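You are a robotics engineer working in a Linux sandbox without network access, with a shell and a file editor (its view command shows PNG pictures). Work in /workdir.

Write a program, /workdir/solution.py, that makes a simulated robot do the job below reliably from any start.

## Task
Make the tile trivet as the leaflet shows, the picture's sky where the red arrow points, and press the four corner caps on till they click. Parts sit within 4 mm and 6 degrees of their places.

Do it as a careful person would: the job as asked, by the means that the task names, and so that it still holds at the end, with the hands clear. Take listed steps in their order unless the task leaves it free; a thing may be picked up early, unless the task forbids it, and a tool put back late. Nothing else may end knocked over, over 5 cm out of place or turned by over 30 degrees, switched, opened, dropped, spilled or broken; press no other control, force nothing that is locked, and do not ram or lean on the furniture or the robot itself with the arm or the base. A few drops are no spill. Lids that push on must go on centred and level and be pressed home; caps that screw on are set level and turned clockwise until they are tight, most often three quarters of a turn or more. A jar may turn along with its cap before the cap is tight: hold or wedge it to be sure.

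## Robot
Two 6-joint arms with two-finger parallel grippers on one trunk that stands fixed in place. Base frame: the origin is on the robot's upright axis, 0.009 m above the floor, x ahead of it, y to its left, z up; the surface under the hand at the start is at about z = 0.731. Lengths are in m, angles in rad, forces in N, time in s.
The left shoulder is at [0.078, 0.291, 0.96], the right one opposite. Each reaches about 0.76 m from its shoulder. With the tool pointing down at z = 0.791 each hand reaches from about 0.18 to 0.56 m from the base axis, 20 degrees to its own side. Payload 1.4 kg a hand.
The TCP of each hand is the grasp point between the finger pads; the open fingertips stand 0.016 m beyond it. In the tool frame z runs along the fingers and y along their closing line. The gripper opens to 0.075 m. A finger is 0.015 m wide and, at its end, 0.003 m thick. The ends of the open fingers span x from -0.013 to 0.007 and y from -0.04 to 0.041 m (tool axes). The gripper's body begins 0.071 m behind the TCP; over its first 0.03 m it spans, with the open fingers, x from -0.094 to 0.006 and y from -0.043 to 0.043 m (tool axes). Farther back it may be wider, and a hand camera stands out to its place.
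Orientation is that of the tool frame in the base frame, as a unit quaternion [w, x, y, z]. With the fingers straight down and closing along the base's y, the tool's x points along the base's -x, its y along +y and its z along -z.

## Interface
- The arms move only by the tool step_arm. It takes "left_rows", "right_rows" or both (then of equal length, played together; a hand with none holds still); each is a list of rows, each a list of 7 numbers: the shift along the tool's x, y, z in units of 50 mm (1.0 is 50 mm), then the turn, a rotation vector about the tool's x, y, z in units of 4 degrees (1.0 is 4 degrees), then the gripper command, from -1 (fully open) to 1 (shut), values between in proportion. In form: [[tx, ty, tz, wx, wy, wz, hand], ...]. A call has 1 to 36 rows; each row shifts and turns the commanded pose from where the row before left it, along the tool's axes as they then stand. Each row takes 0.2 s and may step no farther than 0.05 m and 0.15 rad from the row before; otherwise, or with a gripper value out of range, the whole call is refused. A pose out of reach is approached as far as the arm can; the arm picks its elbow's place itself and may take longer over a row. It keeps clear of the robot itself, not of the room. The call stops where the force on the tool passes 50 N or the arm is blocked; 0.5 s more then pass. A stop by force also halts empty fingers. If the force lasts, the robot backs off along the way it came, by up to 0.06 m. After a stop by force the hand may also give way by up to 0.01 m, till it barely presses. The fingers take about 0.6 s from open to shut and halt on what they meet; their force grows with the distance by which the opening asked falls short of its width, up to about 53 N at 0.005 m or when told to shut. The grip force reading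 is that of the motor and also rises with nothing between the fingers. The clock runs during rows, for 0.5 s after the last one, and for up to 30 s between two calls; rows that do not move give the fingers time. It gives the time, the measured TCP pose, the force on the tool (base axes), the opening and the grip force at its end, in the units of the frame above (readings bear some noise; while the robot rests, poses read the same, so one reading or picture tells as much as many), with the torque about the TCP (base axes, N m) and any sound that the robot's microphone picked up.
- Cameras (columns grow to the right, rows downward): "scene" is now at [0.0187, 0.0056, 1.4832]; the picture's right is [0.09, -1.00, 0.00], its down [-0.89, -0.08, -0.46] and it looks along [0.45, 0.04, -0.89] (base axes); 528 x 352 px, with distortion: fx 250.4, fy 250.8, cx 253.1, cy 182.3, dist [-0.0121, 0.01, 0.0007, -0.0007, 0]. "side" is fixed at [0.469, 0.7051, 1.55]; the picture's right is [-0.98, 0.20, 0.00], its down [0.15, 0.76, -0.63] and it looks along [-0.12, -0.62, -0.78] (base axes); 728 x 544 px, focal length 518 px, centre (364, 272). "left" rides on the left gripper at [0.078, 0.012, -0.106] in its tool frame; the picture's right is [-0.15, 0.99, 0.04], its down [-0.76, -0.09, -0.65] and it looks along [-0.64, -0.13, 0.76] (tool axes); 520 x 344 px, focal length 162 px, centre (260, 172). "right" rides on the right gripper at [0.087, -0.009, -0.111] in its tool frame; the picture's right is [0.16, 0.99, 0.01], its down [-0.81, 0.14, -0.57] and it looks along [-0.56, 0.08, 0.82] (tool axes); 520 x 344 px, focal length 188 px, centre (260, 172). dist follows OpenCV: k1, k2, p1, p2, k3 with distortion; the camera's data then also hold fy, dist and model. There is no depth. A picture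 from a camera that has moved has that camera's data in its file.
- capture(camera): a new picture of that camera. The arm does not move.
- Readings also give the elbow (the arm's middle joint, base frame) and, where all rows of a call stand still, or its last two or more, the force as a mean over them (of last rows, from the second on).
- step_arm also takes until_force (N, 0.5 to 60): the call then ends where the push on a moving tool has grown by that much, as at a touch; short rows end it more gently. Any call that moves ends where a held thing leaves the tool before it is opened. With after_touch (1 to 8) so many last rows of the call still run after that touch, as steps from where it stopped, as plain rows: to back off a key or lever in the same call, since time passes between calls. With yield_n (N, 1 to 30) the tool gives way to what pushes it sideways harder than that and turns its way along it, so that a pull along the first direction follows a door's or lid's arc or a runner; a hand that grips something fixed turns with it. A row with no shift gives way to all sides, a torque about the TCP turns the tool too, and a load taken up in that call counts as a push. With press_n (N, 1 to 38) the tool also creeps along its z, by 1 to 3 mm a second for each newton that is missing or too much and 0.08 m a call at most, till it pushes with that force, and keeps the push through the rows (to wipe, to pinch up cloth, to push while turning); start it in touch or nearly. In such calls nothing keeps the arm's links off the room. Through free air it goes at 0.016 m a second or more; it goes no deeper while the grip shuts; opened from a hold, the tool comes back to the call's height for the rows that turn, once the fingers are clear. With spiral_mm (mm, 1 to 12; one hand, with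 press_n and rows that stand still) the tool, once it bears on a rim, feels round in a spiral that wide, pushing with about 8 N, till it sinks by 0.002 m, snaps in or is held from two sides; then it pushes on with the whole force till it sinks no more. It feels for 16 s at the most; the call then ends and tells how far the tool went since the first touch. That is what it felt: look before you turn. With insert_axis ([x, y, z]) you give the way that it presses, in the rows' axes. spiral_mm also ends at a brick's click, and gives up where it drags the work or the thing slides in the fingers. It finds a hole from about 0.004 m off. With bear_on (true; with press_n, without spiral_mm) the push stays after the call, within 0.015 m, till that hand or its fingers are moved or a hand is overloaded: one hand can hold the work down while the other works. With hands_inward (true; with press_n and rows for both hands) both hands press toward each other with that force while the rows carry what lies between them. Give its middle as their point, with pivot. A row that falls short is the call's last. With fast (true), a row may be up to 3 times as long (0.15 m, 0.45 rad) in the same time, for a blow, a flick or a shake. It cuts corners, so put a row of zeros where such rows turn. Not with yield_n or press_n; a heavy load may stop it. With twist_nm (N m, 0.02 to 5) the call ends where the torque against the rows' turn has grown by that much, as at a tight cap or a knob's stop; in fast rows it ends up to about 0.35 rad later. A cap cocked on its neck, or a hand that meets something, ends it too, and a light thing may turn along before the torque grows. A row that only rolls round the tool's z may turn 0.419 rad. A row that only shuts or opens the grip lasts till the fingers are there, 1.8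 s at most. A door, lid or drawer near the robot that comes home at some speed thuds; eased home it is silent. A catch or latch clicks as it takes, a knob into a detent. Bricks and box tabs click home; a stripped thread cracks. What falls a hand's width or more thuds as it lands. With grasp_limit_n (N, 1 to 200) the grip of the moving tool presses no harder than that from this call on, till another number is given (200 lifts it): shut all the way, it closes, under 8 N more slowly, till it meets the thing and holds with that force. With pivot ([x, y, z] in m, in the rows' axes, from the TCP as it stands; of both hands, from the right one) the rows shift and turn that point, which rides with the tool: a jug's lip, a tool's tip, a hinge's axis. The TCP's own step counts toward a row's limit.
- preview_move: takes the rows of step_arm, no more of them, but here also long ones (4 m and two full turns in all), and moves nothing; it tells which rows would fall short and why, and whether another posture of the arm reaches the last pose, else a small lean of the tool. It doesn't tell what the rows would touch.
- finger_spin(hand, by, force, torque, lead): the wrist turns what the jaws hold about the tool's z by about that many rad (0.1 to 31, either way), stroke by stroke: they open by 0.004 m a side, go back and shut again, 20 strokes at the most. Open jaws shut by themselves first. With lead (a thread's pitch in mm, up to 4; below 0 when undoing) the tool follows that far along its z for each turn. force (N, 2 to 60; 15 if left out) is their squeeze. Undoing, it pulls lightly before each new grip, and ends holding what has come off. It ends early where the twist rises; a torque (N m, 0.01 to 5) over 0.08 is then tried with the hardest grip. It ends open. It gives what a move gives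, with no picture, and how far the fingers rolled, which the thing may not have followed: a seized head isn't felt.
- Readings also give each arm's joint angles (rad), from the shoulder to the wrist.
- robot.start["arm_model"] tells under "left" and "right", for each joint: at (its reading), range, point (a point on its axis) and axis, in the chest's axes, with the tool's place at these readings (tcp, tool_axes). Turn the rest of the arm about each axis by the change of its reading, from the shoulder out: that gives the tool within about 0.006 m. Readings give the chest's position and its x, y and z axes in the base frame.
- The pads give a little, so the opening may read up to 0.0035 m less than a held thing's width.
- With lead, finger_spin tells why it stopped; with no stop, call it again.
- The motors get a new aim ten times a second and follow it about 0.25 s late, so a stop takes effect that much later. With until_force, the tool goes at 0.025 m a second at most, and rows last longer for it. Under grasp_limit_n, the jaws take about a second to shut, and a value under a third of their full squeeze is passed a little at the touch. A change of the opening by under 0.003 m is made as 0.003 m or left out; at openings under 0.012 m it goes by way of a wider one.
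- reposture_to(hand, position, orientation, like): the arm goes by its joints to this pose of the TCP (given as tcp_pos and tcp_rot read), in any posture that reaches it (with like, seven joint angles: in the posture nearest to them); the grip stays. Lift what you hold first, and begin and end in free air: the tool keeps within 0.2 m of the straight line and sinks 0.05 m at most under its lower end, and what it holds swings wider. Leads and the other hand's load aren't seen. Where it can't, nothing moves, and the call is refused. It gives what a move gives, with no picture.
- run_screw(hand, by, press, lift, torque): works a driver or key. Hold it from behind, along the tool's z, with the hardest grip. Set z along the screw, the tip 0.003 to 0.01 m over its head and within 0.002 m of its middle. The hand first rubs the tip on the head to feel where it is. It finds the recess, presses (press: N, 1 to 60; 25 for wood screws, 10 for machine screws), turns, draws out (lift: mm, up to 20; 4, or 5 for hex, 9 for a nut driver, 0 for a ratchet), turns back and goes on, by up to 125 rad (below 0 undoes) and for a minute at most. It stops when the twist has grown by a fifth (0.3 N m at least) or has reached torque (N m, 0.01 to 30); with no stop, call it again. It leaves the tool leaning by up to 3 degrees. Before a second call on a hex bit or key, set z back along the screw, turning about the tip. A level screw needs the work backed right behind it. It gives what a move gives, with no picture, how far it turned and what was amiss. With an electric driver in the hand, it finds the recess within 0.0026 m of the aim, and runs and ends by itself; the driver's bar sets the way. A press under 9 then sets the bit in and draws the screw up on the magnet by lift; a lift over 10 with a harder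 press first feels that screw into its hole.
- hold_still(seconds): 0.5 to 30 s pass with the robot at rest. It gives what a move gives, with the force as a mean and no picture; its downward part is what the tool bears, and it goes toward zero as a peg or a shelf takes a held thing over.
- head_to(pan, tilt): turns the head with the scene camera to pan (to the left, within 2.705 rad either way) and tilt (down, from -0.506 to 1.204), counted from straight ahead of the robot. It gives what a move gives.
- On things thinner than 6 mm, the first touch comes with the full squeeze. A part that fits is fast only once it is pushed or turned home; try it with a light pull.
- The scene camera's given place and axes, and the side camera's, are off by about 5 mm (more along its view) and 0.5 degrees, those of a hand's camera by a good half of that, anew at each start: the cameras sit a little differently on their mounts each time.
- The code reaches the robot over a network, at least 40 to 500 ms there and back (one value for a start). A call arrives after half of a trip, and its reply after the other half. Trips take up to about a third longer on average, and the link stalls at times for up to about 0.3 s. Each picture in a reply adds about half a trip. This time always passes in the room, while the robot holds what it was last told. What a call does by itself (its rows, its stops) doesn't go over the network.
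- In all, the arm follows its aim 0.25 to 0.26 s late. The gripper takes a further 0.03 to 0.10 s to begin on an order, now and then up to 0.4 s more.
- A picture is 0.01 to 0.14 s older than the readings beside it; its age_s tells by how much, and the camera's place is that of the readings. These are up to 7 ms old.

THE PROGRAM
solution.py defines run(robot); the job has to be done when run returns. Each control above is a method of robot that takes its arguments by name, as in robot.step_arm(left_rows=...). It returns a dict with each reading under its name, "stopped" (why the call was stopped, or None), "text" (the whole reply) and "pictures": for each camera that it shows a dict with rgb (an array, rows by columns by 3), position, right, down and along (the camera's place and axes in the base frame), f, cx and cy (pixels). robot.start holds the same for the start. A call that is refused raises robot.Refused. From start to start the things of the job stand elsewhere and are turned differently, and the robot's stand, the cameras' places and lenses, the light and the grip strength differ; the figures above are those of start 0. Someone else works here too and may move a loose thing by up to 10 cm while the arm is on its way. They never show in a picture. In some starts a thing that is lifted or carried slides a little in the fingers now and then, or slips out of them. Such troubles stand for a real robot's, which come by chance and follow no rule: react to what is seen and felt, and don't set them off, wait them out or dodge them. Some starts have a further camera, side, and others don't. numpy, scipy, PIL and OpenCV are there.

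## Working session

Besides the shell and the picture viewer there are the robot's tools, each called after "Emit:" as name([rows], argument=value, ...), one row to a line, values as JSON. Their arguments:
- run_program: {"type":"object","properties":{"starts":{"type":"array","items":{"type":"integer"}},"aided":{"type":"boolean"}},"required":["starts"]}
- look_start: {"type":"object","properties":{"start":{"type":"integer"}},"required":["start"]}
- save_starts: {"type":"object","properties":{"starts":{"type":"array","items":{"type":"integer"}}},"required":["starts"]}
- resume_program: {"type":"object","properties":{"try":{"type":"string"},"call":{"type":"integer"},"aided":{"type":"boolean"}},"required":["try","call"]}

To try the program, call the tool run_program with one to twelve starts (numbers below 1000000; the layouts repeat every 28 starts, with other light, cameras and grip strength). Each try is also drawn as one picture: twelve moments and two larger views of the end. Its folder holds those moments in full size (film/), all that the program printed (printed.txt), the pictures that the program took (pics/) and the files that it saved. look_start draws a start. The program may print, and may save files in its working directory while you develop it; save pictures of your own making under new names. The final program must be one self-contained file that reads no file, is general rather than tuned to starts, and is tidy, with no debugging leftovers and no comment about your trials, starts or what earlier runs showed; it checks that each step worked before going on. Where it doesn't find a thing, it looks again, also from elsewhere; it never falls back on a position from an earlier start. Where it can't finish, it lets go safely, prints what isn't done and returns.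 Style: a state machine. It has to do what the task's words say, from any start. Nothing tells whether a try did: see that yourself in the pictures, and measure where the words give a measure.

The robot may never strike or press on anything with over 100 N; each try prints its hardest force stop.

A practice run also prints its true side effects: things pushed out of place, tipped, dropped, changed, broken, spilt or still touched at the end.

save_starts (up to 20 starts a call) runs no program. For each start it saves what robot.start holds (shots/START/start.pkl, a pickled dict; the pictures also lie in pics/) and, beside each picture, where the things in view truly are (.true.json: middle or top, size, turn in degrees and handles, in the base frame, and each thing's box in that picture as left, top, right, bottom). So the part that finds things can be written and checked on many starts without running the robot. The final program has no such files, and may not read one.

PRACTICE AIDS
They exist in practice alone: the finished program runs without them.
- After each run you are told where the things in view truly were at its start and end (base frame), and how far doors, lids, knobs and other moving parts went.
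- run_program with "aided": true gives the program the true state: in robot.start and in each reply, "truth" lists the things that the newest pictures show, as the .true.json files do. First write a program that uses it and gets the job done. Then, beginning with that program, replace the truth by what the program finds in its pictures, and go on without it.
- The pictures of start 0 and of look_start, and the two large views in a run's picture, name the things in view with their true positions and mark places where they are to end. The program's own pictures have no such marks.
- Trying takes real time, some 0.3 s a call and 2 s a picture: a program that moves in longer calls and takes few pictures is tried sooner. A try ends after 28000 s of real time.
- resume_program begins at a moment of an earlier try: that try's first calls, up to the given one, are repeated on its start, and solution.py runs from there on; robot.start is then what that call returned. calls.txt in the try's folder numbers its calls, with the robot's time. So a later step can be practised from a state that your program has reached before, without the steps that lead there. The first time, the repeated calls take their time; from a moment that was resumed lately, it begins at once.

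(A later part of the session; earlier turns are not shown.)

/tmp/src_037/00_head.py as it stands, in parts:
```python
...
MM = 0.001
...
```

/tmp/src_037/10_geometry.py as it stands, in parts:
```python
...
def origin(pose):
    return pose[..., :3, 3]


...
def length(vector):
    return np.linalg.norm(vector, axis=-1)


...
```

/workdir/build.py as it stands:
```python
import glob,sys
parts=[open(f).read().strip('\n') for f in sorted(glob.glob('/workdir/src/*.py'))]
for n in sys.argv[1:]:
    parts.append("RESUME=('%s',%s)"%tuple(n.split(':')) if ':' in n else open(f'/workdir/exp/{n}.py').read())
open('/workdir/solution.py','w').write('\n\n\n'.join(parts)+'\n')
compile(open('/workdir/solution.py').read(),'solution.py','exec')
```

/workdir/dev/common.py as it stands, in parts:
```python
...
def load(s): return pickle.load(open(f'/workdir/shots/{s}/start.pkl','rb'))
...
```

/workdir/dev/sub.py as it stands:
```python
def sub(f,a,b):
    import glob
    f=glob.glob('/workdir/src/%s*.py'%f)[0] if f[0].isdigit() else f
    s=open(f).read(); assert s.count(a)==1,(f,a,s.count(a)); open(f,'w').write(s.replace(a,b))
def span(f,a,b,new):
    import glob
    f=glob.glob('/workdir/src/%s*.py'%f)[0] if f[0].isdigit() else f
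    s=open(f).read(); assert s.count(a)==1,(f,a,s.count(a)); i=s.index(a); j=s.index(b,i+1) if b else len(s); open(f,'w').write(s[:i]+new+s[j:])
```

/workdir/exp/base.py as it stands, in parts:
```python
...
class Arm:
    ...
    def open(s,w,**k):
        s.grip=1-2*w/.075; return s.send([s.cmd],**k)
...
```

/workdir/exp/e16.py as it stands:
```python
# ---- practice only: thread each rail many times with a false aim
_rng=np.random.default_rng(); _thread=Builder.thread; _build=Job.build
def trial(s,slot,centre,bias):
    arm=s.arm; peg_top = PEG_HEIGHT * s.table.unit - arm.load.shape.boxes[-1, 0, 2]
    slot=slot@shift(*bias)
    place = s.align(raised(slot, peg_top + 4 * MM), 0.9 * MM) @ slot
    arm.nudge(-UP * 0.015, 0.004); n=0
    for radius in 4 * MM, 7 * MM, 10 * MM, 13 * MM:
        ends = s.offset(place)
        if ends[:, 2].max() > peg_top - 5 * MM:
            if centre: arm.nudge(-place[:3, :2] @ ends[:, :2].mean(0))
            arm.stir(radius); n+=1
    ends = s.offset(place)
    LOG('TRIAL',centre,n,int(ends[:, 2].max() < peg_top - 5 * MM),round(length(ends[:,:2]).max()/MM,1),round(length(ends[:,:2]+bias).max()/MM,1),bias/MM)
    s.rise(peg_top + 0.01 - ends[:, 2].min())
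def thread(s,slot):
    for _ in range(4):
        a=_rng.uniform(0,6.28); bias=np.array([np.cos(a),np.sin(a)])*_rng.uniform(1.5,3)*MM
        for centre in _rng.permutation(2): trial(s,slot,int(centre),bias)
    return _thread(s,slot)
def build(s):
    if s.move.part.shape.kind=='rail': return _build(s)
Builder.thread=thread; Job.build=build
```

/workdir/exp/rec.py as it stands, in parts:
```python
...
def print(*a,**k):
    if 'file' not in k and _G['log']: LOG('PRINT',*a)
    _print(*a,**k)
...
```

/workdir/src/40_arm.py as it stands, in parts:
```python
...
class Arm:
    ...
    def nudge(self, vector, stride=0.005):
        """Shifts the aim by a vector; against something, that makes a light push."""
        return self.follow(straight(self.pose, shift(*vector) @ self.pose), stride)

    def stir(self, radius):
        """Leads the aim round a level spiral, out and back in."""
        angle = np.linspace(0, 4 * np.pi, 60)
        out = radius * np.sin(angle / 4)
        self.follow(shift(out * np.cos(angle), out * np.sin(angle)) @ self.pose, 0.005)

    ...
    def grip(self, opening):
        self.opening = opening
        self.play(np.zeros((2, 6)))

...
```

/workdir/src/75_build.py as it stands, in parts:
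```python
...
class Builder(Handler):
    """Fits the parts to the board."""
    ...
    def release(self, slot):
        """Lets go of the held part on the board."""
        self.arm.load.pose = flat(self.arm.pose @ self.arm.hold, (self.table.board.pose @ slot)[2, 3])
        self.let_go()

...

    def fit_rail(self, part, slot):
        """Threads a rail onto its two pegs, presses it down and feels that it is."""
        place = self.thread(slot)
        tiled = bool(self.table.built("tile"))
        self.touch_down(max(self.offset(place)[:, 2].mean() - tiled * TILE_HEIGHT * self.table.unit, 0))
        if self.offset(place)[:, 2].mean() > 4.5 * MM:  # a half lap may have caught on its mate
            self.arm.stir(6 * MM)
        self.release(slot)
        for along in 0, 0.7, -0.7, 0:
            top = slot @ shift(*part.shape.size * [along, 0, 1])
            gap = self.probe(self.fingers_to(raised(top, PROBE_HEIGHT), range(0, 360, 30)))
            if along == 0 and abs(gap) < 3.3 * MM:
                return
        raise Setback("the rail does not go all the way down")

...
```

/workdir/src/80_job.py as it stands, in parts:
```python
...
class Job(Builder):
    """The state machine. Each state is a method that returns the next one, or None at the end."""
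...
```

Emit:
run_program(starts=[1004,1008,1069,1021,1076], aided=true)

```text
start 1004: the program ran to its end; ended at 483 s after 268 calls; force stops 0; side effects: none; picture: runs/043_start1004/film.png
truly, at the start (base frame, m): trivet board middle [0.482, 0.033, 0.754], turned -91.0 degrees; short rail middle [0.347, 0.265, 0.744], turned -74.0 degrees; long rail middle [0.29, -0.052, 0.744], turned -83.0 degrees; short rail middle [0.378, -0.245, 0.744], turned -107.0 degrees; long rail middle [0.325, 0.045, 0.744], turned -87.0 degrees; sun tile middle [0.553, 0.285, 0.742], turned 62.0 degrees; cloud tile middle [0.512, 0.349, 0.742], turned 98.0 degrees; balloon tile middle [0.503, -0.126, 0.742], turned 85.0 degrees; birds tile middle [0.616, 0.338, 0.742], turned -9.0 degrees; peak tile middle [0.645, -0.231, 0.742], turned -129.0 degrees; ridge tile middle [0.634, -0.145, 0.742], turned 76.0 degrees; basket tile middle [0.408, 0.427, 0.742], turned -116.0 degrees; house tile middle [0.272, 0.306, 0.742], turned -164.0 degrees; swan tile middle [0.502, -0.284, 0.742], turned -40.0 degrees; boat tile middle [0.448, 0.339, 0.742], turned 22.0 degrees; fir tile middle [0.532, -0.209, 0.742], turned 24.0 degrees
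truly, at the end (base frame, m): trivet board middle [0.448, 0.055, 0.754], turned -76.0 degrees; short rail middle [0.423, 0.151, 0.757], turned 14.0 degrees; long rail middle [0.523, 0.074, 0.757], turned -75.0 degrees; short rail middle [0.473, -0.042, 0.757], turned -166.0 degrees; long rail middle [0.325, 0.045, 0.744], turned -87.0 degrees; sun tile middle [0.553, 0.285, 0.742], turned 62.0 degrees; cloud tile middle [0.512, 0.349, 0.742], turned 98.0 degrees; balloon tile middle [0.503, -0.126, 0.742], turned 85.0 degrees; birds tile middle [0.616, 0.338, 0.742], turned -9.0 degrees; peak tile middle [0.645, -0.231, 0.742], turned -129.0 degrees; ridge tile middle [0.634, -0.145, 0.742], turned 76.0 degrees; basket tile middle [0.408, 0.427, 0.742], turned -116.0 degrees; house tile middle [0.272, 0.306, 0.742], turned -164.0 degrees; swan tile middle [0.502, -0.284, 0.742], turned -40.0 degrees; boat tile middle [0.448, 0.339, 0.742], turned 22.0 degrees; fir tile middle [0.532, -0.209, 0.742], turned 24.0 degrees
Setback: the long rail is not where it was seen
Setback: the tile 1 of row 1 is not where it was seen

start 1008: the program ran to its end; ended at 434 s after 244 calls; force stops 0; side effects: none; picture: runs/043_start1008/film.png
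truly, at the start (base frame, m): trivet board middle [0.423, 0.098, 0.748], turned -85.0 degrees; short rail middle [0.273, 0.358, 0.737], turned -58.0 degrees; long rail middle [0.242, 0.01, 0.737], turned -75.0 degrees; short rail middle [0.389, -0.183, 0.737], turned -66.0 degrees; long rail middle [0.276, 0.066, 0.737], turned -75.0 degrees; sun tile middle [0.574, -0.411, 0.736], turned 89.0 degrees; cloud tile middle [0.481, -0.082, 0.736], turned -70.0 degrees; balloon tile middle [0.331, -0.251, 0.736], turned -4.0 degrees; birds tile middle [0.44, 0.265, 0.736], turned 141.0 degrees; peak tile middle [0.487, -0.222, 0.736], turned -78.0 degrees; ridge tile middle [0.558, 0.35, 0.736], turned 174.0 degrees; basket tile middle [0.233, 0.252, 0.736], turned -57.0 degrees; house tile middle [0.542, -0.28, 0.736], turned 170.0 degrees; swan tile middle [0.495, 0.388, 0.736], turned -90.0 degrees; boat tile middle [0.605, -0.133, 0.736], turned 106.0 degrees; fir tile middle [0.375, 0.299, 0.736], turned 11.0 degrees
truly, at the end (base frame, m): trivet board middle [0.423, 0.098, 0.748], turned -85.0 degrees; short rail middle [0.415, 0.197, 0.75], turned 5.0 degrees; long rail middle [0.242, 0.01, 0.737], turned -75.0 degrees; short rail middle [0.432, -0.001, 0.75], turned 5.0 degrees; long rail middle [0.5, 0.104, 0.75], turned -85.0 degrees; sun tile middle [0.382, -0.102, 0.736], turned 30.0 degrees; cloud tile middle [0.481, -0.082, 0.736], turned -70.0 degrees; balloon tile middle [0.331, -0.251, 0.736], turned -4.0 degrees; birds tile middle [0.44, 0.265, 0.736], turned 141.0 degrees; peak tile middle [0.487, -0.222, 0.736], turned -78.0 degrees; ridge tile middle [0.558, 0.35, 0.736], turned 174.0 degrees; basket tile middle [0.233, 0.252, 0.736], turned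 -57.0 degrees; house tile middle [0.542, -0.28, 0.736], turned 170.0 degrees; swan tile middle [0.495, 0.388, 0.736], turned -90.0 degrees; boat tile middle [0.605, -0.133, 0.736], turned 106.0 degrees; fir tile middle [0.375, 0.299, 0.736], turned 11.0 degrees

start 1069: the program ran to its end; ended at 729 s after 388 calls; force stops 0; side effects: none; picture: runs/043_start1069/film.png
truly, at the start (base frame, m): trivet board middle [0.494, -0.057, 0.757], turned 100.0 degrees; short rail middle [0.381, 0.179, 0.745], turned -92.0 degrees; long rail middle [0.237, -0.131, 0.745], turned -81.0 degrees; short rail middle [0.52, -0.551, 0.745], turned 32.0 degrees; long rail middle [0.308, -0.154, 0.745], turned -74.0 degrees; sun tile middle [0.243, 0.265, 0.743], turned 37.0 degrees; cloud tile middle [0.525, -0.423, 0.743], turned -107.0 degrees; balloon tile middle [0.509, -0.331, 0.743], turned 121.0 degrees; birds tile middle [0.629, 0.4, 0.743], turned -162.0 degrees; peak tile middle [0.433, 0.353, 0.743], turned -72.0 degrees; ridge tile middle [0.488, -0.257, 0.743], turned 7.0 degrees; basket tile middle [0.524, 0.319, 0.743], turned 114.0 degrees; house tile middle [0.4, -0.397, 0.743], turned -57.0 degrees; swan tile middle [0.629, -0.386, 0.743], turned -147.0 degrees; boat tile middle [0.572, 0.239, 0.743], turned -139.0 degrees; fir tile middle [0.592, -0.301, 0.743], turned -90.0 degrees
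truly, at the end (base frame, m): trivet board middle [0.444, -0.171, 0.757], turned 95.0 degrees; short rail middle [0.434, -0.056, 0.76], turned 5.0 degrees; long rail middle [0.237, -0.131, 0.745], turned -81.0 degrees; short rail middle [0.454, -0.286, 0.76], turned 5.0 degrees; long rail middle [0.354, -0.179, 0.764], turned -85.0 degrees; sun tile middle [0.282, 0.159, 0.743], turned 150.0 degrees; cloud tile middle [0.525, -0.423, 0.743], turned -107.0 degrees; balloon tile middle [0.509, -0.332, 0.743], turned 121.0 degrees; birds tile middle [0.629, 0.4, 0.743], turned -162.0 degrees; peak tile middle [0.433, 0.353, 0.743], turned -72.0 degrees; ridge tile middle [0.302, -0.38, 0.743], turned 180.0 degrees; basket tile middle [0.524, 0.319, 0.743], turned 114.0 degrees; house tile middle [0.4, -0.397, 0.743], turned -57.0 degrees; swan tile middle [0.629, -0.386, 0.743], turned -147.0 degrees; boat tile middle [0.572, 0.239, 0.743], turned -139.0 degrees; fir tile middle [0.445, -0.481, 0.743], turned -120.0 degrees
Setback: the cap is not where it was seen

start 1021: the program ran to its end; ended at 538 s after 290 calls; force stops 0; side effects: none; picture: runs/043_start1021/film.png
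truly, at the start (base frame, m): trivet board middle [0.517, -0.186, 0.765], turned -103.0 degrees; short rail middle [0.428, 0.1, 0.754], turned -89.0 degrees; long rail middle [0.336, -0.096, 0.754], turned -97.0 degrees; short rail middle [0.287, -0.446, 0.754], turned 54.0 degrees; long rail middle [0.384, -0.158, 0.754], turned -95.0 degrees; sun tile middle [0.655, 0.169, 0.752], turned 55.0 degrees; cloud tile middle [0.486, -0.613, 0.752], turned -130.0 degrees; balloon tile middle [0.407, -0.377, 0.752], turned 156.0 degrees; birds tile middle [0.65, 0.059, 0.752], turned 60.0 degrees; peak tile middle [0.558, 0.024, 0.752], turned -58.0 degrees; ridge tile middle [0.762, 0.052, 0.752], turned -112.0 degrees; basket tile middle [0.539, -0.494, 0.752], turned 60.0 degrees; house tile middle [0.411, -0.502, 0.752], turned -143.0 degrees; swan tile middle [0.455, 0.238, 0.752], turned 67.0 degrees; boat tile middle [0.778, 0.164, 0.752], turned -68.0 degrees; fir tile middle [0.559, -0.398, 0.752], turned 22.0 degrees
truly, at the end (base frame, m): trivet board middle [0.469, -0.187, 0.765], turned -79.0 degrees; short rail middle [0.489, -0.289, 0.768], turned -169.0 degrees; long rail middle [0.549, -0.171, 0.771], turned 101.0 degrees; short rail middle [0.448, -0.084, 0.768], turned 11.0 degrees; long rail middle [0.324, -0.537, 0.754], turned 75.0 degrees; sun tile middle [0.46, 0.041, 0.752], turned -30.0 degrees; cloud tile middle [0.486, -0.613, 0.752], turned -130.0 degrees; balloon tile middle [0.407, -0.377, 0.752], turned 156.0 degrees; birds tile middle [0.65, 0.059, 0.752], turned 60.0 degrees; peak tile middle [0.558, 0.024, 0.752], turned -58.0 degrees; ridge tile middle [0.762, 0.052, 0.752], turned -112.0 degrees; basket tile middle [0.539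, -0.494, 0.752], turned 60.0 degrees; house tile middle [0.411, -0.502, 0.752], turned -143.0 degrees; swan tile middle [0.455, 0.238, 0.752], turned 67.0 degrees; boat tile middle [0.778, 0.164, 0.752], turned -68.0 degrees; fir tile middle [0.559, -0.398, 0.752], turned 22.0 degrees

start 1076: the program ran to its end; ended at 449 s after 300 calls; force stops 0; side effects: none; picture: runs/043_start1076/film.png
truly, at the start (base frame, m): trivet board middle [0.509, -0.063, 0.761], turned 166.0 degrees; short rail middle [0.398, 0.225, 0.75], turned -82.0 degrees; long rail middle [0.266, -0.059, 0.75], turned -90.0 degrees; short rail middle [0.365, -0.415, 0.75], turned -77.0 degrees; long rail middle [0.357, -0.051, 0.75], turned -101.0 degrees; sun tile middle [0.487, -0.275, 0.748], turned 5.0 degrees; cloud tile middle [0.427, -0.378, 0.748], turned 134.0 degrees; balloon tile middle [0.681, 0.274, 0.748], turned 113.0 degrees; birds tile middle [0.549, 0.108, 0.748], turned 92.0 degrees; peak tile middle [0.324, -0.564, 0.748], turned 87.0 degrees; ridge tile middle [0.573, 0.215, 0.748], turned 13.0 degrees; basket tile middle [0.516, -0.414, 0.748], turned 53.0 degrees; house tile middle [0.495, 0.193, 0.748], turned -97.0 degrees; swan tile middle [0.556, -0.317, 0.748], turned -106.0 degrees; boat tile middle [0.653, 0.148, 0.748], turned -1.0 degrees; fir tile middle [0.279, -0.369, 0.748], turned -180.0 degrees
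truly, at the end (base frame, m): trivet board middle [0.422, -0.055, 0.761], turned -161.0 degrees; short rail middle [0.523, -0.021, 0.764], turned -71.0 degrees; long rail middle [0.448, -0.132, 0.764], turned -162.0 degrees; short rail middle [0.323, -0.088, 0.764], turned -71.0 degrees; long rail middle [0.487, -0.52, 0.75], turned -165.0 degrees; sun tile middle [0.449, -0.222, 0.748], turned -60.0 degrees; cloud tile middle [0.427, -0.378, 0.748], turned 134.0 degrees; balloon tile middle [0.681, 0.274, 0.748], turned 113.0 degrees; birds tile middle [0.549, 0.108, 0.748], turned 92.0 degrees; peak tile middle [0.324, -0.564, 0.748], turned 87.0 degrees; ridge tile middle [0.573, 0.215, 0.748], turned 13.0 degrees; basket tile middle [0.516, -0.414, 0.748], turned 53.0 degrees; house tile middle [0.495, 0.193, 0.748], turned -97.0 degrees; swan tile middle [0.556, -0.317, 0.748], turned -106.0 degrees; boat tile middle [0.653, 0.148, 0.748], turned -1.0 degrees; fir tile middle [0.279, -0.369, 0.748], turned -180.0 degrees
Setback: the tile 1 of row 1 is not where it was seen
```

```bash
cd /workdir && grep -c TRIAL runs/043_*/log.txt; for r in 043_start1069 043_start1021; do echo == $r; n=$(./lg $r 0 9999 ' thread' | tail -1 | cut -d' ' -f1); ./lg $r $n 9999 'nudge|stir|offset|touch_down|GAP|grip' | uniq | cut -c1-100 | tail -22;  ./lg $r 0 9999 GAP | tr '\n' ';'; echo; done
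```

```text
runs/043_start1004/log.txt:0
runs/043_start1008/log.txt:0
runs/043_start1021/log.txt:0
runs/043_start1069/log.txt:0
runs/043_start1076/log.txt:0
== 043_start1069
326 nudge [0 0 -15] -> [0 0.3 -15.1] [0 -0.2 0] [-0.3 0.1 1.2]
326 offset [-0.6 0.2 6.7 -0.7 -0.2 4.6]
326 touch_down
327 nudge [0 0 -7.6] -> [0.4 -0.2 -1.4] [0.1 0.1 0] [-0.4 1.5 5.5]
328 nudge [0 0 -2] -> [0.3 -0.7 -0.4] [0.1 0.2 0.1] [-1.1 2.1 5.8]
329 nudge [0 0 5.2] -> [0.1 0 0.6] [0 0 0] [0.3 1.6 2.9]
329 offset [0.3 1.4 4.5 0.3 0.4 3.8]
330 grip 26.5 26.7 [-0.1 0.3 0]
337 nudge [0 0 -24] -> [-0.2 -0.2 -9.9] [0.4 0.6 0] [-1.9 0.5 10.8]
339 GAP right 3.43
345 nudge [0 0 -24] -> [0 -0.3 -8.9] [0 0 0] [-1.5 1.1 13]
347 GAP right 5.52
353 nudge [0 0 -24] -> [-0.1 0.2 -11.8] [0.3 -0.1 0] [-0.8 0 7.7]
355 GAP right 1.06
361 nudge [0 0 -24] -> [-0.4 -0.4 -10.2] [0.2 0.1 0.2] [-1 -0.5 11]
363 GAP right 3.22
375 grip 0.0 50.8 [-0.3 -0.4 -0.1]
380 touch_down
381 nudge [0 0 -5] -> [0.4 -0.7 -0.2] [0.2 0.1 0] [-0.5 0.8 4.1]
382 nudge [0 0 -2] -> [0.1 -0.7 -0.2] [0 0.2 0] [-1.6 0 6.2]
383 nudge [0 0 3.8] -> [-0.3 0 0.4] [0 0 -0.2] [0.1 -0.6 1]
384 grip 59.8 59.7 [0.5 -0.3 0]
99 GAP right 0.73;112 GAP left 0.11;272 GAP right -0.02;308 GAP left -0.18;339 GAP right 3.43;347 GAP right 5.52;355 GAP right 1.06;363 GAP right 3.22;
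== 043_start1021
242 offset [0.2 2 1.1 0.2 1 1.2]
243 offset [0.1 0.7 -0.5 0.1 0.5 -0.6]
244 offset [0.4 0.3 -1.3 0.4 0.2 -0.8]
245 nudge [0 0 -15] -> [0 -1 -5.9] [-0.1 -0.3 0] [0.7 0.4 6.3]
245 offset [1.5 0.2 11.1 1.4 -0.1 12.9]
246 nudge [-0.3 1.4 0] -> [-0.9 2.1 -2.7] [-0.1 0.1 -0.2] [1.3 -1.3 0.6]
247 stir 4.0 [-0.2 1.1 -4]
247 offset [-2.1 -0.5 5.3 -2.1 0.1 4.3]
247 touch_down
248 nudge [0 0 -6.8] -> [0.3 0.1 -0.4] [0 0 0.1] [-4.6 -2.4 3.1]
249 nudge [0 0 -2] -> [0.2 0.3 0.4] [-0.1 0.1 0] [1.4 -1.4 3.7]
250 nudge [0 0 5.4] -> [0 -0.5 0.4] [0.2 0.2 0] [-1.5 -1.3 2.7]
250 offset [-2 0 6 -2 0.5 4]
251 stir 6.0 [-0.3 0.1 -0.2]
252 grip 24.5 24.4 [0.3 0.1 0]
264 nudge [0 0 -24] -> [0.3 -0.1 -11.7] [-0.2 0 0] [-0.7 -0.6 6.1]
266 GAP right 2.31
278 grip 0.0 45.6 [-0.4 -0.3 1.2]
283 touch_down
284 nudge [0 0 -5.9] -> [0 0 -4.6] [-0.2 0 0] [1 0.8 1.6]
285 nudge [0 0 -2] -> [0 0 0] [0 0 0] [-0.7 -0.1 0.9]
286 grip 54.6 54.6 [-0.6 0.5 -1.7]
98 GAP right -0.01;182 GAP right 0.46;220 GAP right -0.22;266 GAP right 2.31;
```

```bash
cd /workdir && cat > dev/u6.py <<'E'
import glob,re,sys,numpy as np
for f in sorted(glob.glob('/workdir/runs/%s_*/log.txt'%sys.argv[1])):
    L=open(f).read().split('\n'); out=[]; on=False
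    for l in L:
        w=l.split()
        if len(w)<2: continue
        if w[1]=='STATE' and w[2]!='move': on='long rail' in l and w[2]=='build'
        if not on: continue
        if w[1]=='offset': last=np.array(re.findall(r'-?\d+\.?\d*',l.split('offset')[1]),float).reshape(2,3)
        elif w[1]=='let_go': out.append('| %s'%last[:,2])
        elif w[1]=='stir' and w[2]=='6.0': out.append('S')
        elif w[1]=='GAP': out.append('%.1f'%float(w[3]))
    print(f.split('/')[-2][9:],*out)
E
python dev/u6.py '03[27]' | sed 's/  */ /g'; sed -n '/^def leaflet/,/^def /p' src/*.py | head -30; grep -n "for cls\|setattr" exp/rec.py
```

```text
56 | [6.2 4.7] -1.2 | [5.2 5.4] -0.3
58 | [6.7 7.4] 5.2 7.0 5.8 5.1 | [4.4 4.8] -0.7 | [5. 4.8] 1.2
59 | [6.8 5.2] -0.7 | [4.2 4.5] -0.1
60 | [9.3 7.8] -1.4 | [5.5 8.3] -0.4
61 | [6.3 6.1] 3.3 | [6.9 6.4] -0.3
62 | [7.1 7.6] -2.1 | [6.6 3.6] 0.3
63 | [5.8 6.4] 4.3 1.2 1.7 1.0 | [5.6 5.1] 0.9
64 | [3.1 5.5] 3.1 | [5.2 5.9] 1.3
65 | [8.2 7.1] 2.8 | [6.8 6.1] -0.1
66 | [4.1 3.2] 0.4 | [4. 4.3] 1.0
67 | [3.8 2.8] 0.3 | [6.2 5.6] 0.3
80 | [7.2 7.2] 0.2 | [4.4 2.3] 0.3
1004 | [1.3 2.6] 2.5 S | [7.2 4.8] -0.0
1008 | [ 0.7 -0.1] -0.3 | [ 1.1 -0.5] -0.3
1021 | [1.8 3.9] 1.3 | [1.1 1.3] 0.2
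1030 | [-0.8 -1.8] -0.6 | [2.6 1.8] 1.0
1037 | [3.1 4.4] 3.6 6.6 0.8 4.7 | [-0.2 0.4] -0.3 | [1.7 2. ] 0.3
1054 S | [4.7 6. ] -0.1 S | [6.9 6.5] -0.1
1057 | [2.1 5.5] 2.6 | [1.4 2.2] -0.3
1067 | [3.6 3.5] 0.3 | [-0.3 0.5] 0.1
1069 | [-0.4 -2.1] -0.6 S | [7.6 7.8] -0.5
1075 S | [5.1 4.9] -0.9 | [-1.1 0.7] -0.0
1076 | [-0. 1.2] -0.1
1078 | [-0.4 -1.1] -0.3 | [4.1 4.1] 1.4
def leaflet(unit):
    """The steps in their order: the part's name and the poses on the board that it may take."""
    def slots(x, y, z, turns):
        return level(x * unit, y * unit, z * unit, np.array(turns) * DEG)

    side, top = PEGS[1]
    packed = TILE_WIDTH * np.array([0.5, 1.5, 2.5])  # the tiles get pushed against the rails
    xs, ys = np.r_[packed - FIELD[0], FIELD[0] - packed[0]], FIELD[1] - packed
    return ([("short rail", slots(x, 0, 0, [90, 270])) for x in (-side, side)]
            + [("long rail", slots(0, top, 0, [0, 180]))]
            + [(f"tile {column + 1} of row {row + 1}", slots(x, y, 0, [0]))
               for row, y in enumerate(ys) for column, x in enumerate(xs)]
            + [("long rail", slots(0, -top, 0, [0, 180]))]
            + [("cap", slots(*peg, RAIL_HEIGHT, np.arange(0, 360, 20))) for peg in PEGS])
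# ---------------------------------------------------------------- handling

HEAD_TILT = 1.05
DRAG_FORCE = {"rail": 3.0, "tile": 3.0, "cap": 1.0}


class Handler:
    """Moves the arms over the table, and handles the loose parts."""

    def __init__(self, robot):
        self.robot = robot
        self.arms = [Arm(robot, side) for side in SHOULDERS]
        self.arm = self.arms[0]  # the one at work
        self.table = None
        self.pan, self.scene_error = None, shift()

37:    g.__name__=name; setattr(cls,name,g)
```

```bash
cd /workdir && python - <<'E'
import sys; sys.path.insert(0,'dev')
from sub import *
sub('75','''            self.arm.stir(6 * MM)
        self.release(slot)
''','''            self.arm.stir(6 * MM)
        if not tiled:
            self.shove_outward(place)
        self.release(slot)
''')
sub('75','''    def fit_rail(self, part, slot):
''','''    def shove_outward(self, place):
        """Takes up the play of a rail on its pegs with one finger, so that the next one clears it."""
        outward = (origin(place) - origin(self.table.board.pose)) * [1, 1, 0]
        self.arm.grip(self.arm.width + 0.011)
        for way in 9 * MM, -7 * MM:
            self.arm.nudge(outward / length(outward) * way)

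    def fit_rail(self, part, slot):
''')
sub('exp/e16.py','_thread=Builder.thread','_thread=Job.thread')
sub('exp/e16.py','Builder.thread=thread','Job.thread=thread')
sub('exp/e16.py','    for _ in range(4):\n','    for _ in range(4*(s.arm.load.name=="short rail")):\n')
sub('exp/e16.py','''def build(s):
    if s.move.part.shape.kind=='rail': return _build(s)''','''def build(s):
    nxt=_build(s)
    if len(s.done)<3: return nxt''')
E
python build.py rec e16
```

```text
(no output)
```

Emit:
run_program(starts=[1004,1069,1021,58,63,1037,1057,64], aided=true)

```text
start 1004: the program ran to its end; ended at 797 s after 502 calls; force stops 0; side effects: none; picture: runs/044_start1004/film.png
truly, at the start (base frame, m): trivet board middle [0.482, 0.033, 0.754], turned -91.0 degrees; short rail middle [0.347, 0.265, 0.744], turned -74.0 degrees; long rail middle [0.29, -0.052, 0.744], turned -83.0 degrees; short rail middle [0.378, -0.245, 0.744], turned -107.0 degrees; long rail middle [0.325, 0.045, 0.744], turned -87.0 degrees; sun tile middle [0.553, 0.285, 0.742], turned 62.0 degrees; cloud tile middle [0.512, 0.349, 0.742], turned 98.0 degrees; balloon tile middle [0.503, -0.126, 0.742], turned 85.0 degrees; birds tile middle [0.616, 0.338, 0.742], turned -9.0 degrees; peak tile middle [0.645, -0.231, 0.742], turned -129.0 degrees; ridge tile middle [0.634, -0.145, 0.742], turned 76.0 degrees; basket tile middle [0.408, 0.427, 0.742], turned -116.0 degrees; house tile middle [0.272, 0.306, 0.742], turned -164.0 degrees; swan tile middle [0.502, -0.284, 0.742], turned -40.0 degrees; boat tile middle [0.448, 0.339, 0.742], turned 22.0 degrees; fir tile middle [0.532, -0.209, 0.742], turned 24.0 degrees
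truly, at the end (base frame, m): trivet board middle [0.461, 0.131, 0.754], turned -104.0 degrees; short rail middle [0.485, 0.228, 0.757], turned -14.0 degrees; long rail middle [0.537, 0.112, 0.76], turned -104.0 degrees; short rail middle [0.438, 0.034, 0.757], turned 166.0 degrees; long rail middle [0.322, 0.045, 0.744], turned -84.0 degrees; sun tile middle [0.553, 0.285, 0.742], turned 62.0 degrees; cloud tile middle [0.512, 0.349, 0.742], turned 98.0 degrees; balloon tile middle [0.503, -0.126, 0.742], turned 85.0 degrees; birds tile middle [0.616, 0.338, 0.742], turned -9.0 degrees; peak tile middle [0.645, -0.231, 0.742], turned -129.0 degrees; ridge tile middle [0.634, -0.145, 0.742], turned 76.0 degrees; house tile middle [0.272, 0.306, 0.742], turned -164.0 degrees; swan tile middle [0.502, -0.284, 0.742], turned -40.0 degrees; boat tile middle [0.448, 0.339, 0.742], turned 22.0 degrees; fir tile middle [0.532, -0.209, 0.742], turned 24.0 degrees; flower tile middle [0.633, -0.067, 0.742], turned -179.0 degrees

start 1069: the program ran to its end; ended at 920 s after 542 calls; force stops 0; side effects: none; picture: runs/044_start1069/film.png
truly, at the start (base frame, m): trivet board middle [0.494, -0.057, 0.757], turned 100.0 degrees; short rail middle [0.381, 0.179, 0.745], turned -92.0 degrees; long rail middle [0.237, -0.131, 0.745], turned -81.0 degrees; short rail middle [0.52, -0.551, 0.745], turned 32.0 degrees; long rail middle [0.308, -0.154, 0.745], turned -74.0 degrees; sun tile middle [0.243, 0.265, 0.743], turned 37.0 degrees; cloud tile middle [0.525, -0.423, 0.743], turned -107.0 degrees; balloon tile middle [0.509, -0.331, 0.743], turned 121.0 degrees; birds tile middle [0.629, 0.4, 0.743], turned -162.0 degrees; peak tile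 middle [0.433, 0.353, 0.743], turned -72.0 degrees; ridge tile middle [0.488, -0.257, 0.743], turned 7.0 degrees; basket tile middle [0.524, 0.319, 0.743], turned 114.0 degrees; house tile middle [0.4, -0.397, 0.743], turned -57.0 degrees; swan tile middle [0.629, -0.386, 0.743], turned -147.0 degrees; boat tile middle [0.572, 0.239, 0.743], turned -139.0 degrees; fir tile middle [0.592, -0.301, 0.743], turned -90.0 degrees
truly, at the end (base frame, m): trivet board middle [0.444, -0.155, 0.757], turned 101.0 degrees; short rail middle [0.421, -0.041, 0.76], turned 11.0 degrees; long rail middle [0.237, -0.131, 0.745], turned -81.0 degrees; short rail middle [0.467, -0.269, 0.76], turned 11.0 degrees; long rail middle [0.356, -0.172, 0.76], turned 101.0 degrees; sun tile middle [0.243, 0.265, 0.743], turned 37.0 degrees; cloud tile middle [0.525, -0.423, 0.743], turned -107.0 degrees; balloon tile middle [0.509, -0.331, 0.743], turned 121.0 degrees; birds tile middle [0.629, 0.4, 0.743], turned -162.0 degrees; peak tile middle [0.433, 0.353, 0.743], turned -72.0 degrees; ridge tile middle [0.3, -0.382, 0.743], turned 180.0 degrees; basket tile middle [0.524, 0.319, 0.743], turned 114.0 degrees; house tile middle [0.4, -0.397, 0.743], turned -57.0 degrees; swan tile middle [0.629, -0.386, 0.743], turned -147.0 degrees; boat tile middle [0.572, 0.239, 0.743], turned -139.0 degrees; fir tile middle [0.592, -0.301, 0.743], turned -90.0 degrees

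start 1021: the program ran to its end; ended at 855 s after 515 calls; force stops 0; side effects: none; picture: runs/044_start1021/film.png
truly, at the start (base frame, m): trivet board middle [0.517, -0.186, 0.765], turned -103.0 degrees; short rail middle [0.428, 0.1, 0.754], turned -89.0 degrees; long rail middle [0.336, -0.096, 0.754], turned -97.0 degrees; short rail middle [0.287, -0.446, 0.754], turned 54.0 degrees; long rail middle [0.384, -0.158, 0.754], turned -95.0 degrees; sun tile middle [0.655, 0.169, 0.752], turned 55.0 degrees; cloud tile middle [0.486, -0.613, 0.752], turned -130.0 degrees; balloon tile middle [0.407, -0.377, 0.752], turned 156.0 degrees; birds tile middle [0.65, 0.059, 0.752], turned 60.0 degrees; peak tile middle [0.558, 0.024, 0.752], turned -58.0 degrees; ridge tile middle [0.762, 0.052, 0.752], turned -112.0 degrees; basket tile middle [0.539, -0.494, 0.752], turned 60.0 degrees; house tile middle [0.411, -0.502, 0.752], turned -143.0 degrees; swan tile middle [0.455, 0.238, 0.752], turned 67.0 degrees; boat tile middle [0.778, 0.164, 0.752], turned -68.0 degrees; fir tile middle [0.559, -0.398, 0.752], turned 22.0 degrees
truly, at the end (base frame, m): trivet board middle [0.47, -0.171, 0.765], turned -83.0 degrees; short rail middle [0.483, -0.276, 0.768], turned -173.0 degrees; long rail middle [0.551, -0.161, 0.768], turned 97.0 degrees; short rail middle [0.458, -0.067, 0.768], turned 7.0 degrees; long rail middle [0.324, -0.538, 0.754], turned 75.0 degrees; sun tile middle [0.655, 0.169, 0.752], turned 55.0 degrees; cloud tile middle [0.486, -0.613, 0.752], turned -130.0 degrees; balloon tile middle [0.407, -0.377, 0.752], turned 156.0 degrees; birds tile middle [0.65, 0.059, 0.752], turned 60.0 degrees; peak tile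 middle [0.558, 0.024, 0.752], turned -58.0 degrees; ridge tile middle [0.762, 0.052, 0.752], turned -112.0 degrees; basket tile middle [0.539, -0.494, 0.752], turned 60.0 degrees; house tile middle [0.411, -0.502, 0.752], turned -143.0 degrees; swan tile middle [0.455, 0.238, 0.752], turned 67.0 degrees; boat tile middle [0.778, 0.164, 0.752], turned -68.0 degrees; fir tile middle [0.559, -0.398, 0.752], turned 22.0 degrees

start 58: the program ran to its end; ended at 775 s after 573 calls; force stops 0; side effects: none; picture: runs/044_start58/film.png
truly, at the start (base frame, m): trivet board middle [0.531, -0.01, 0.763], turned -81.0 degrees; short rail middle [0.333, 0.265, 0.752], turned -75.0 degrees; long rail middle [0.272, 0.073, 0.752], turned -86.0 degrees; short rail middle [0.345, -0.346, 0.752], turned 107.0 degrees; long rail middle [0.348, -0.029, 0.752], turned -83.0 degrees; sun tile middle [0.573, -0.174, 0.75], turned -177.0 degrees; cloud tile middle [0.635, -0.401, 0.75], turned 92.0 degrees; balloon tile middle [0.498, 0.16, 0.75], turned 87.0 degrees; birds tile middle [0.452, 0.244, 0.75], turned -10.0 degrees; peak tile middle [0.601, 0.188, 0.75], turned -51.0 degrees; ridge tile middle [0.549, 0.273, 0.75], turned 180.0 degrees; basket tile middle [0.512, -0.263, 0.75], turned 57.0 degrees; house tile middle [0.467, -0.193, 0.75], turned 1.0 degrees; swan tile middle [0.598, -0.294, 0.75], turned -70.0 degrees; boat tile middle [0.665, 0.362, 0.75], turned -147.0 degrees; fir tile middle [0.507, -0.405, 0.75], turned 86.0 degrees
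truly, at the end (base frame, m): trivet board middle [0.409, -0.095, 0.763], turned -90.0 degrees; short rail middle [0.409, -0.206, 0.766], turned 180.0 degrees; long rail middle [0.272, 0.073, 0.752], turned -86.0 degrees; short rail middle [0.409, 0.015, 0.766], turned 180.0 degrees; long rail middle [0.495, -0.096, 0.766], turned -90.0 degrees; sun tile middle [0.54, -0.486, 0.75], turned 89.0 degrees; cloud tile middle [0.635, -0.401, 0.75], turned 92.0 degrees; balloon tile middle [0.498, 0.16, 0.75], turned 87.0 degrees; birds tile middle [0.452, 0.244, 0.75], turned -10.0 degrees; peak tile middle [0.601, 0.188, 0.75], turned -51.0 degrees; ridge tile middle [0.549, 0.273, 0.75], turned 180.0 degrees; basket tile middle [0.502, -0.306, 0.75], turned 150.0 degrees; house tile middle [0.418, -0.265, 0.75], turned 89.0 degrees; swan tile middle [0.598, -0.294, 0.75], turned -70.0 degrees; boat tile middle [0.665, 0.362, 0.75], turned -147.0 degrees; fir tile middle [0.507, -0.405, 0.75], turned 86.0 degrees

start 63: the program ran to its end; ended at 620 s after 447 calls; force stops 0; side effects: none; picture: runs/044_start63/film.png
truly, at the start (base frame, m): trivet board middle [0.452, -0.037, 0.76], turned -104.0 degrees; short rail middle [0.434, 0.353, 0.749], turned -24.0 degrees; long rail middle [0.256, -0.089, 0.749], turned -93.0 degrees; short rail middle [0.332, -0.246, 0.749], turned -109.0 degrees; long rail middle [0.3, 0.024, 0.749], turned -94.0 degrees; sun tile middle [0.453, -0.223, 0.747], turned 105.0 degrees; cloud tile middle [0.528, -0.214, 0.747], turned -160.0 degrees; balloon tile middle [0.565, 0.329, 0.747], turned -69.0 degrees; birds tile middle [0.396, -0.349, 0.747], turned 21.0 degrees; peak tile middle [0.421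, 0.154, 0.747], turned -26.0 degrees; ridge tile middle [0.295, -0.467, 0.747], turned -53.0 degrees; basket tile middle [0.459, -0.307, 0.747], turned -8.0 degrees; house tile middle [0.318, 0.221, 0.747], turned -60.0 degrees; swan tile middle [0.577, 0.14, 0.747], turned 137.0 degrees; boat tile middle [0.467, -0.461, 0.747], turned 158.0 degrees; fir tile middle [0.659, 0.337, 0.747], turned -75.0 degrees
truly, at the end (base frame, m): trivet board middle [0.452, -0.027, 0.76], turned -97.0 degrees; short rail middle [0.464, 0.077, 0.763], turned -7.0 degrees; long rail middle [0.532, -0.036, 0.763], turned -97.0 degrees; short rail middle [0.439, -0.131, 0.763], turned 173.0 degrees; long rail middle [0.3, 0.024, 0.749], turned -94.0 degrees; sun tile middle [0.453, -0.223, 0.747], turned 105.0 degrees; cloud tile middle [0.528, -0.214, 0.747], turned -160.0 degrees; balloon tile middle [0.565, 0.329, 0.747], turned -69.0 degrees; birds tile middle [0.396, -0.349, 0.747], turned 21.0 degrees; peak tile middle [0.421, 0.154, 0.747], turned -26.0 degrees; ridge tile middle [0.295, -0.467, 0.747], turned -53.0 degrees; basket tile middle [0.459, -0.307, 0.747], turned -8.0 degrees; house tile middle [0.318, 0.221, 0.747], turned -60.0 degrees; swan tile middle [0.577, 0.14, 0.747], turned 137.0 degrees; boat tile middle [0.467, -0.461, 0.747], turned 158.0 degrees; fir tile middle [0.659, 0.337, 0.747], turned -75.0 degrees

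start 1037: the program ran to its end; ended at 614 s after 485 calls; force stops 0; side effects: none; picture: runs/044_start1037/film.png
truly, at the start (base frame, m): trivet board middle [0.496, 0.086, 0.751], turned -78.0 degrees; short rail middle [0.269, 0.34, 0.74], turned -67.0 degrees; long rail middle [0.282, 0.027, 0.74], turned -74.0 degrees; short rail middle [0.33, -0.24, 0.74], turned -85.0 degrees; long rail middle [0.334, 0.066, 0.74], turned -78.0 degrees; sun tile middle [0.636, 0.458, 0.738], turned -35.0 degrees; cloud tile middle [0.6, -0.375, 0.738], turned 142.0 degrees; balloon tile middle [0.498, 0.404, 0.738], turned 80.0 degrees; birds tile middle [0.675, -0.302, 0.738], turned 26.0 degrees; peak tile middle [0.479, -0.169, 0.738], turned -162.0 degrees; ridge tile middle [0.667, -0.156, 0.738], turned 101.0 degrees; basket tile middle [0.546, 0.513, 0.738], turned 122.0 degrees; house tile middle [0.408, 0.248, 0.738], turned -17.0 degrees; swan tile middle [0.586, -0.156, 0.738], turned 44.0 degrees; boat tile middle [0.348, 0.424, 0.738], turned -1.0 degrees; fir tile middle [0.564, 0.364, 0.738], turned 13.0 degrees
truly, at the end (base frame, m): trivet board middle [0.478, 0.154, 0.751], turned -106.0 degrees; short rail middle [0.508, 0.259, 0.754], turned -16.0 degrees; long rail middle [0.559, 0.129, 0.754], turned 74.0 degrees; short rail middle [0.447, 0.049, 0.754], turned 163.0 degrees; long rail middle [0.334, 0.066, 0.74], turned -78.0 degrees; sun tile middle [0.636, 0.458, 0.738], turned -35.0 degrees; cloud tile middle [0.6, -0.375, 0.738], turned 142.0 degrees; balloon tile middle [0.498, 0.404, 0.738], turned 80.0 degrees; birds tile middle [0.675, -0.302, 0.738], turned 26.0 degrees; peak tile middle [0.479,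 -0.169, 0.738], turned -162.0 degrees; ridge tile middle [0.667, -0.156, 0.738], turned 101.0 degrees; basket tile middle [0.546, 0.513, 0.738], turned 122.0 degrees; house tile middle [0.418, -0.111, 0.738], turned -150.0 degrees; swan tile middle [0.586, -0.156, 0.738], turned 44.0 degrees; boat tile middle [0.348, 0.424, 0.738], turned -1.0 degrees; fir tile middle [0.564, 0.364, 0.738], turned 13.0 degrees

start 1057: the program ran to its end; ended at 669 s after 449 calls; force stops 0; side effects: none; picture: runs/044_start1057/film.png
truly, at the start (base frame, m): trivet board middle [0.463, 0.075, 0.76], turned -91.0 degrees; short rail middle [0.378, 0.373, 0.749], turned -93.0 degrees; long rail middle [0.25, 0.076, 0.749], turned -92.0 degrees; short rail middle [0.343, -0.194, 0.749], turned -95.0 degrees; long rail middle [0.294, -0.009, 0.749], turned -94.0 degrees; sun tile middle [0.42, -0.132, 0.747], turned 84.0 degrees; cloud tile middle [0.306, 0.275, 0.747], turned 152.0 degrees; balloon tile middle [0.571, -0.242, 0.747], turned -99.0 degrees; birds tile middle [0.645, 0.305, 0.747], turned 24.0 degrees; peak tile middle [0.546, 0.353, 0.747], turned 96.0 degrees; ridge tile middle [0.588, -0.144, 0.747], turned -11.0 degrees; basket tile middle [0.519, -0.339, 0.747], turned -25.0 degrees; house tile middle [0.462, 0.299, 0.747], turned 100.0 degrees; swan tile middle [0.474, -0.232, 0.747], turned 6.0 degrees; boat tile middle [0.438, 0.368, 0.747], turned 88.0 degrees; fir tile middle [0.502, 0.44, 0.747], turned -78.0 degrees
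truly, at the end (base frame, m): trivet board middle [0.435, 0.09, 0.76], turned -105.0 degrees; short rail middle [0.465, 0.2, 0.764], turned 165.0 degrees; long rail middle [0.52, 0.067, 0.764], turned 75.0 degrees; short rail middle [0.406, -0.019, 0.764], turned 165.0 degrees; long rail middle [0.292, -0.009, 0.749], turned -94.0 degrees; sun tile middle [0.42, -0.132, 0.747], turned 84.0 degrees; cloud tile middle [0.306, 0.275, 0.747], turned 152.0 degrees; balloon tile middle [0.571, -0.242, 0.747], turned -99.0 degrees; birds tile middle [0.645, 0.305, 0.747], turned 24.0 degrees; peak tile middle [0.546, 0.353, 0.747], turned 96.0 degrees; ridge tile middle [0.588, -0.144, 0.747], turned -11.0 degrees; basket tile middle [0.519, -0.339, 0.747], turned -25.0 degrees; house tile middle [0.462, 0.299, 0.747], turned 100.0 degrees; swan tile middle [0.474, -0.232, 0.747], turned 6.0 degrees; boat tile middle [0.438, 0.368, 0.747], turned 88.0 degrees; fir tile middle [0.502, 0.44, 0.747], turned -78.0 degrees

start 64: the program ran to its end; ended at 693 s after 500 calls; force stops 0; side effects: none; picture: runs/044_start64/film.png
truly, at the start (base frame, m): trivet board middle [0.455, -0.083, 0.758], turned -84.0 degrees; short rail middle [0.35, 0.265, 0.747], turned 110.0 degrees; long rail middle [0.246, -0.037, 0.747], turned -87.0 degrees; short rail middle [0.323, -0.439, 0.747], turned 128.0 degrees; long rail middle [0.319, -0.047, 0.747], turned -91.0 degrees; sun tile middle [0.438, -0.42, 0.745], turned 179.0 degrees; cloud tile middle [0.48, 0.247, 0.745], turned -122.0 degrees; balloon tile middle [0.546, 0.325, 0.745], turned 120.0 degrees; birds tile middle [0.59, -0.483, 0.745], turned 10.0 degrees; peak tile middle [0.411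, -0.25, 0.745], turned -16.0 degrees; ridge tile middle [0.492, 0.123, 0.745], turned 126.0 degrees; basket tile middle [0.573, 0.155, 0.745], turned 118.0 degrees; house tile middle [0.293, -0.268, 0.745], turned 72.0 degrees; swan tile middle [0.605, 0.26, 0.745], turned -115.0 degrees; boat tile middle [0.518, -0.395, 0.745], turned -102.0 degrees; fir tile middle [0.495, -0.313, 0.745], turned -134.0 degrees
truly, at the end (base frame, m): trivet board middle [0.452, -0.072, 0.758], turned -84.0 degrees; short rail middle [0.441, 0.03, 0.761], turned -174.0 degrees; long rail middle [0.532, -0.063, 0.764], turned -84.0 degrees; short rail middle [0.464, -0.174, 0.761], turned -174.0 degrees; long rail middle [0.319, -0.047, 0.747], turned -91.0 degrees; sun tile middle [0.438, -0.42, 0.745], turned 179.0 degrees; cloud tile middle [0.48, 0.247, 0.745], turned -122.0 degrees; balloon tile middle [0.546, 0.325, 0.745], turned 120.0 degrees; birds tile middle [0.59, -0.483, 0.745], turned 10.0 degrees; peak tile middle [0.411, -0.25, 0.745], turned -16.0 degrees; ridge tile middle [0.492, 0.123, 0.745], turned 126.0 degrees; basket tile middle [0.573, 0.155, 0.745], turned 118.0 degrees; house tile middle [0.293, -0.268, 0.745], turned 72.0 degrees; swan tile middle [0.605, 0.26, 0.745], turned -115.0 degrees; boat tile middle [0.518, -0.395, 0.745], turned -102.0 degrees; fir tile middle [0.495, -0.313, 0.745], turned -134.0 degrees
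```

```bash
cd /workdir && python dev/u6.py 044 | sed 's/  */ /g'; cat runs/044_*/log.txt | grep TRIAL | awk '{c=$3; n[c]++; st[c]+=$4; if($5==1 && $7<5) ok[c]++; else if($5==1) off[c]++; h[c","$4]++} END{for(c in n) print "centre",c,"n",n[c],"ok",ok[c],"slid off",off[c]+0,"mean stirs",st[c]/n[c]; for(k in h) printf "%s:%d ",k,h[k]}'; echo; for r in 044_start1004 044_start64; do echo == $r; ./lg $r 0 9999 'touch_down|nudge|grip|GAP' | grep -A8 touch_down | grep -A3 -E 'grip (2|3)' | cut -c1-90; done
```

```text
1004 | [2.6 3. ] 2.3
1021 | [-1.7 -1.2] -2.5
1037 | [-0.7 -0.9] -1.6
1057 | [-1.2 0.5] -1.2
1069 | [-0. -1.8] -0.4
58 | [-1.1 0.5] -0.7
63 | [-1.7 -2. ] -0.3
64 | [5.1 1.9] 3.3
centre 0 n 64 ok 54 slid off 7 mean stirs 1.71875
centre 1 n 64 ok 61 slid off 2 mean stirs 1.5625
1,1:14 1,2:16 1,3:14 1,4:3 0,0:20 0,1:11 0,2:11 0,3:11 0,4:11 1,0:17 
== 044_start1004
271 grip 28.6 28.6 [-1 0.1 -2.3]
272 nudge [-2.8 8.6 0] -> [-0.7 3.8 0.2] [0.9 0 -0.2] [3.2 -0.5 0.3]
273 nudge [2.2 -6.7 0] -> [-0.4 -2 0.1] [-1 0 0.1] [-0.7 1.2 1.1]
274 grip 34.6 34.6 [0.1 -0.2 0]
282 nudge [0 0 -24] -> [2.5 -1 -13.5] [0.3 -0.2 0] [-0.4 0.2 5.3]
284 GAP left 0.09
--
--
449 grip 28.6 28.6 [0.1 0 -1.2]
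450 nudge [-2.1 -8.8 0] -> [-0.5 -2.8 -0.1] [-1.1 -0.3 0.1] [-0.5 1.5 1.2]
451 nudge [1.6 6.8 0] -> [-0.6 1.1 0] [0.5 0.4 0.1] [-2.7 -2.8 1.1]
452 grip 34.6 34.6 [0.3 0.3 -0.3]
461 nudge [0 0 -24] -> [1.7 1.3 -13.8] [-0.3 -0.1 0] [-2.5 -1.8 4.7]
463 GAP right 0.05
--
--
489 grip 28.6 28.6 [-0.1 0 -0.3]
490 nudge [8.8 -2 0] -> [5.3 -1.2 -5] [0.7 0.1 0.1] [-2.3 0.4 0.3]
491 nudge [-6.8 1.6 0] -> [-3 0.6 0.2] [-0.7 -0.1 -0.2] [4 -1.8 -0.8]
492 grip 34.6 34.6 [0.1 0.2 -0.5]
500 nudge [0 0 -24] -> [0.5 -0.1 -11.3] [-0.1 0.1 0] [-1.1 -0.2 5.4]
== 044_start64
264 grip 29.1 29.1 [0 -0.5 0.1]
265 nudge [-1 8.9 0] -> [1.3 3.8 -1.7] [1.2 -0.7 -0.1] [-0.1 -1.1 0]
266 nudge [0.7 -7 0] -> [-1.2 -1.4 -0.6] [-0.5 0.6 0.2] [-1 0.7 -0.2]
267 grip 35.1 35.1 [0 0.4 0.1]
279 nudge [0 0 -24] -> [1.8 -1 -12.4] [0.3 -0.5 -0.1] [1.1 -1.6 5.4]
--
423 touch_down
--
428 grip 29.1 29.1 [-0.2 0 -0.8]
429 nudge [1 -8.9 0] -> [0.2 -6.8 -1] [-0.3 0.2 -0.1] [-0.3 0.1 -0.7]
430 nudge [-0.8 7 0] -> [-1.5 5.3 -0.8] [0.1 -0.1 0.2] [2.6 0.6 -1.5]
431 grip 35.1 35.1 [-0.6 -0.8 -0.3]
--
483 touch_down
484 nudge [0 0 -6.6] -> [-0.2 0.4 -1.4] [0 -0.2 0] [0.2 -0.3 3.9]
--
487 grip 29.1 29.1 [0.4 0.3 -0.1]
488 nudge [8.9 1 0] -> [6.6 1.4 -4.1] [0 0 -0.2] [-5.5 -1.3 0.8]
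489 nudge [-7 -0.8 0] -> [-3.2 -1.6 0.5] [0.2 0 0.5] [1.4 0.2 0.3]
490 grip 35.1 35.1 [-0.2 0.1 -0.2]
498 nudge [0 0 -24] -> [1.6 0.7 -9.3] [-0.5 0.1 0.1] [1.1 -1.4 7.8]
```

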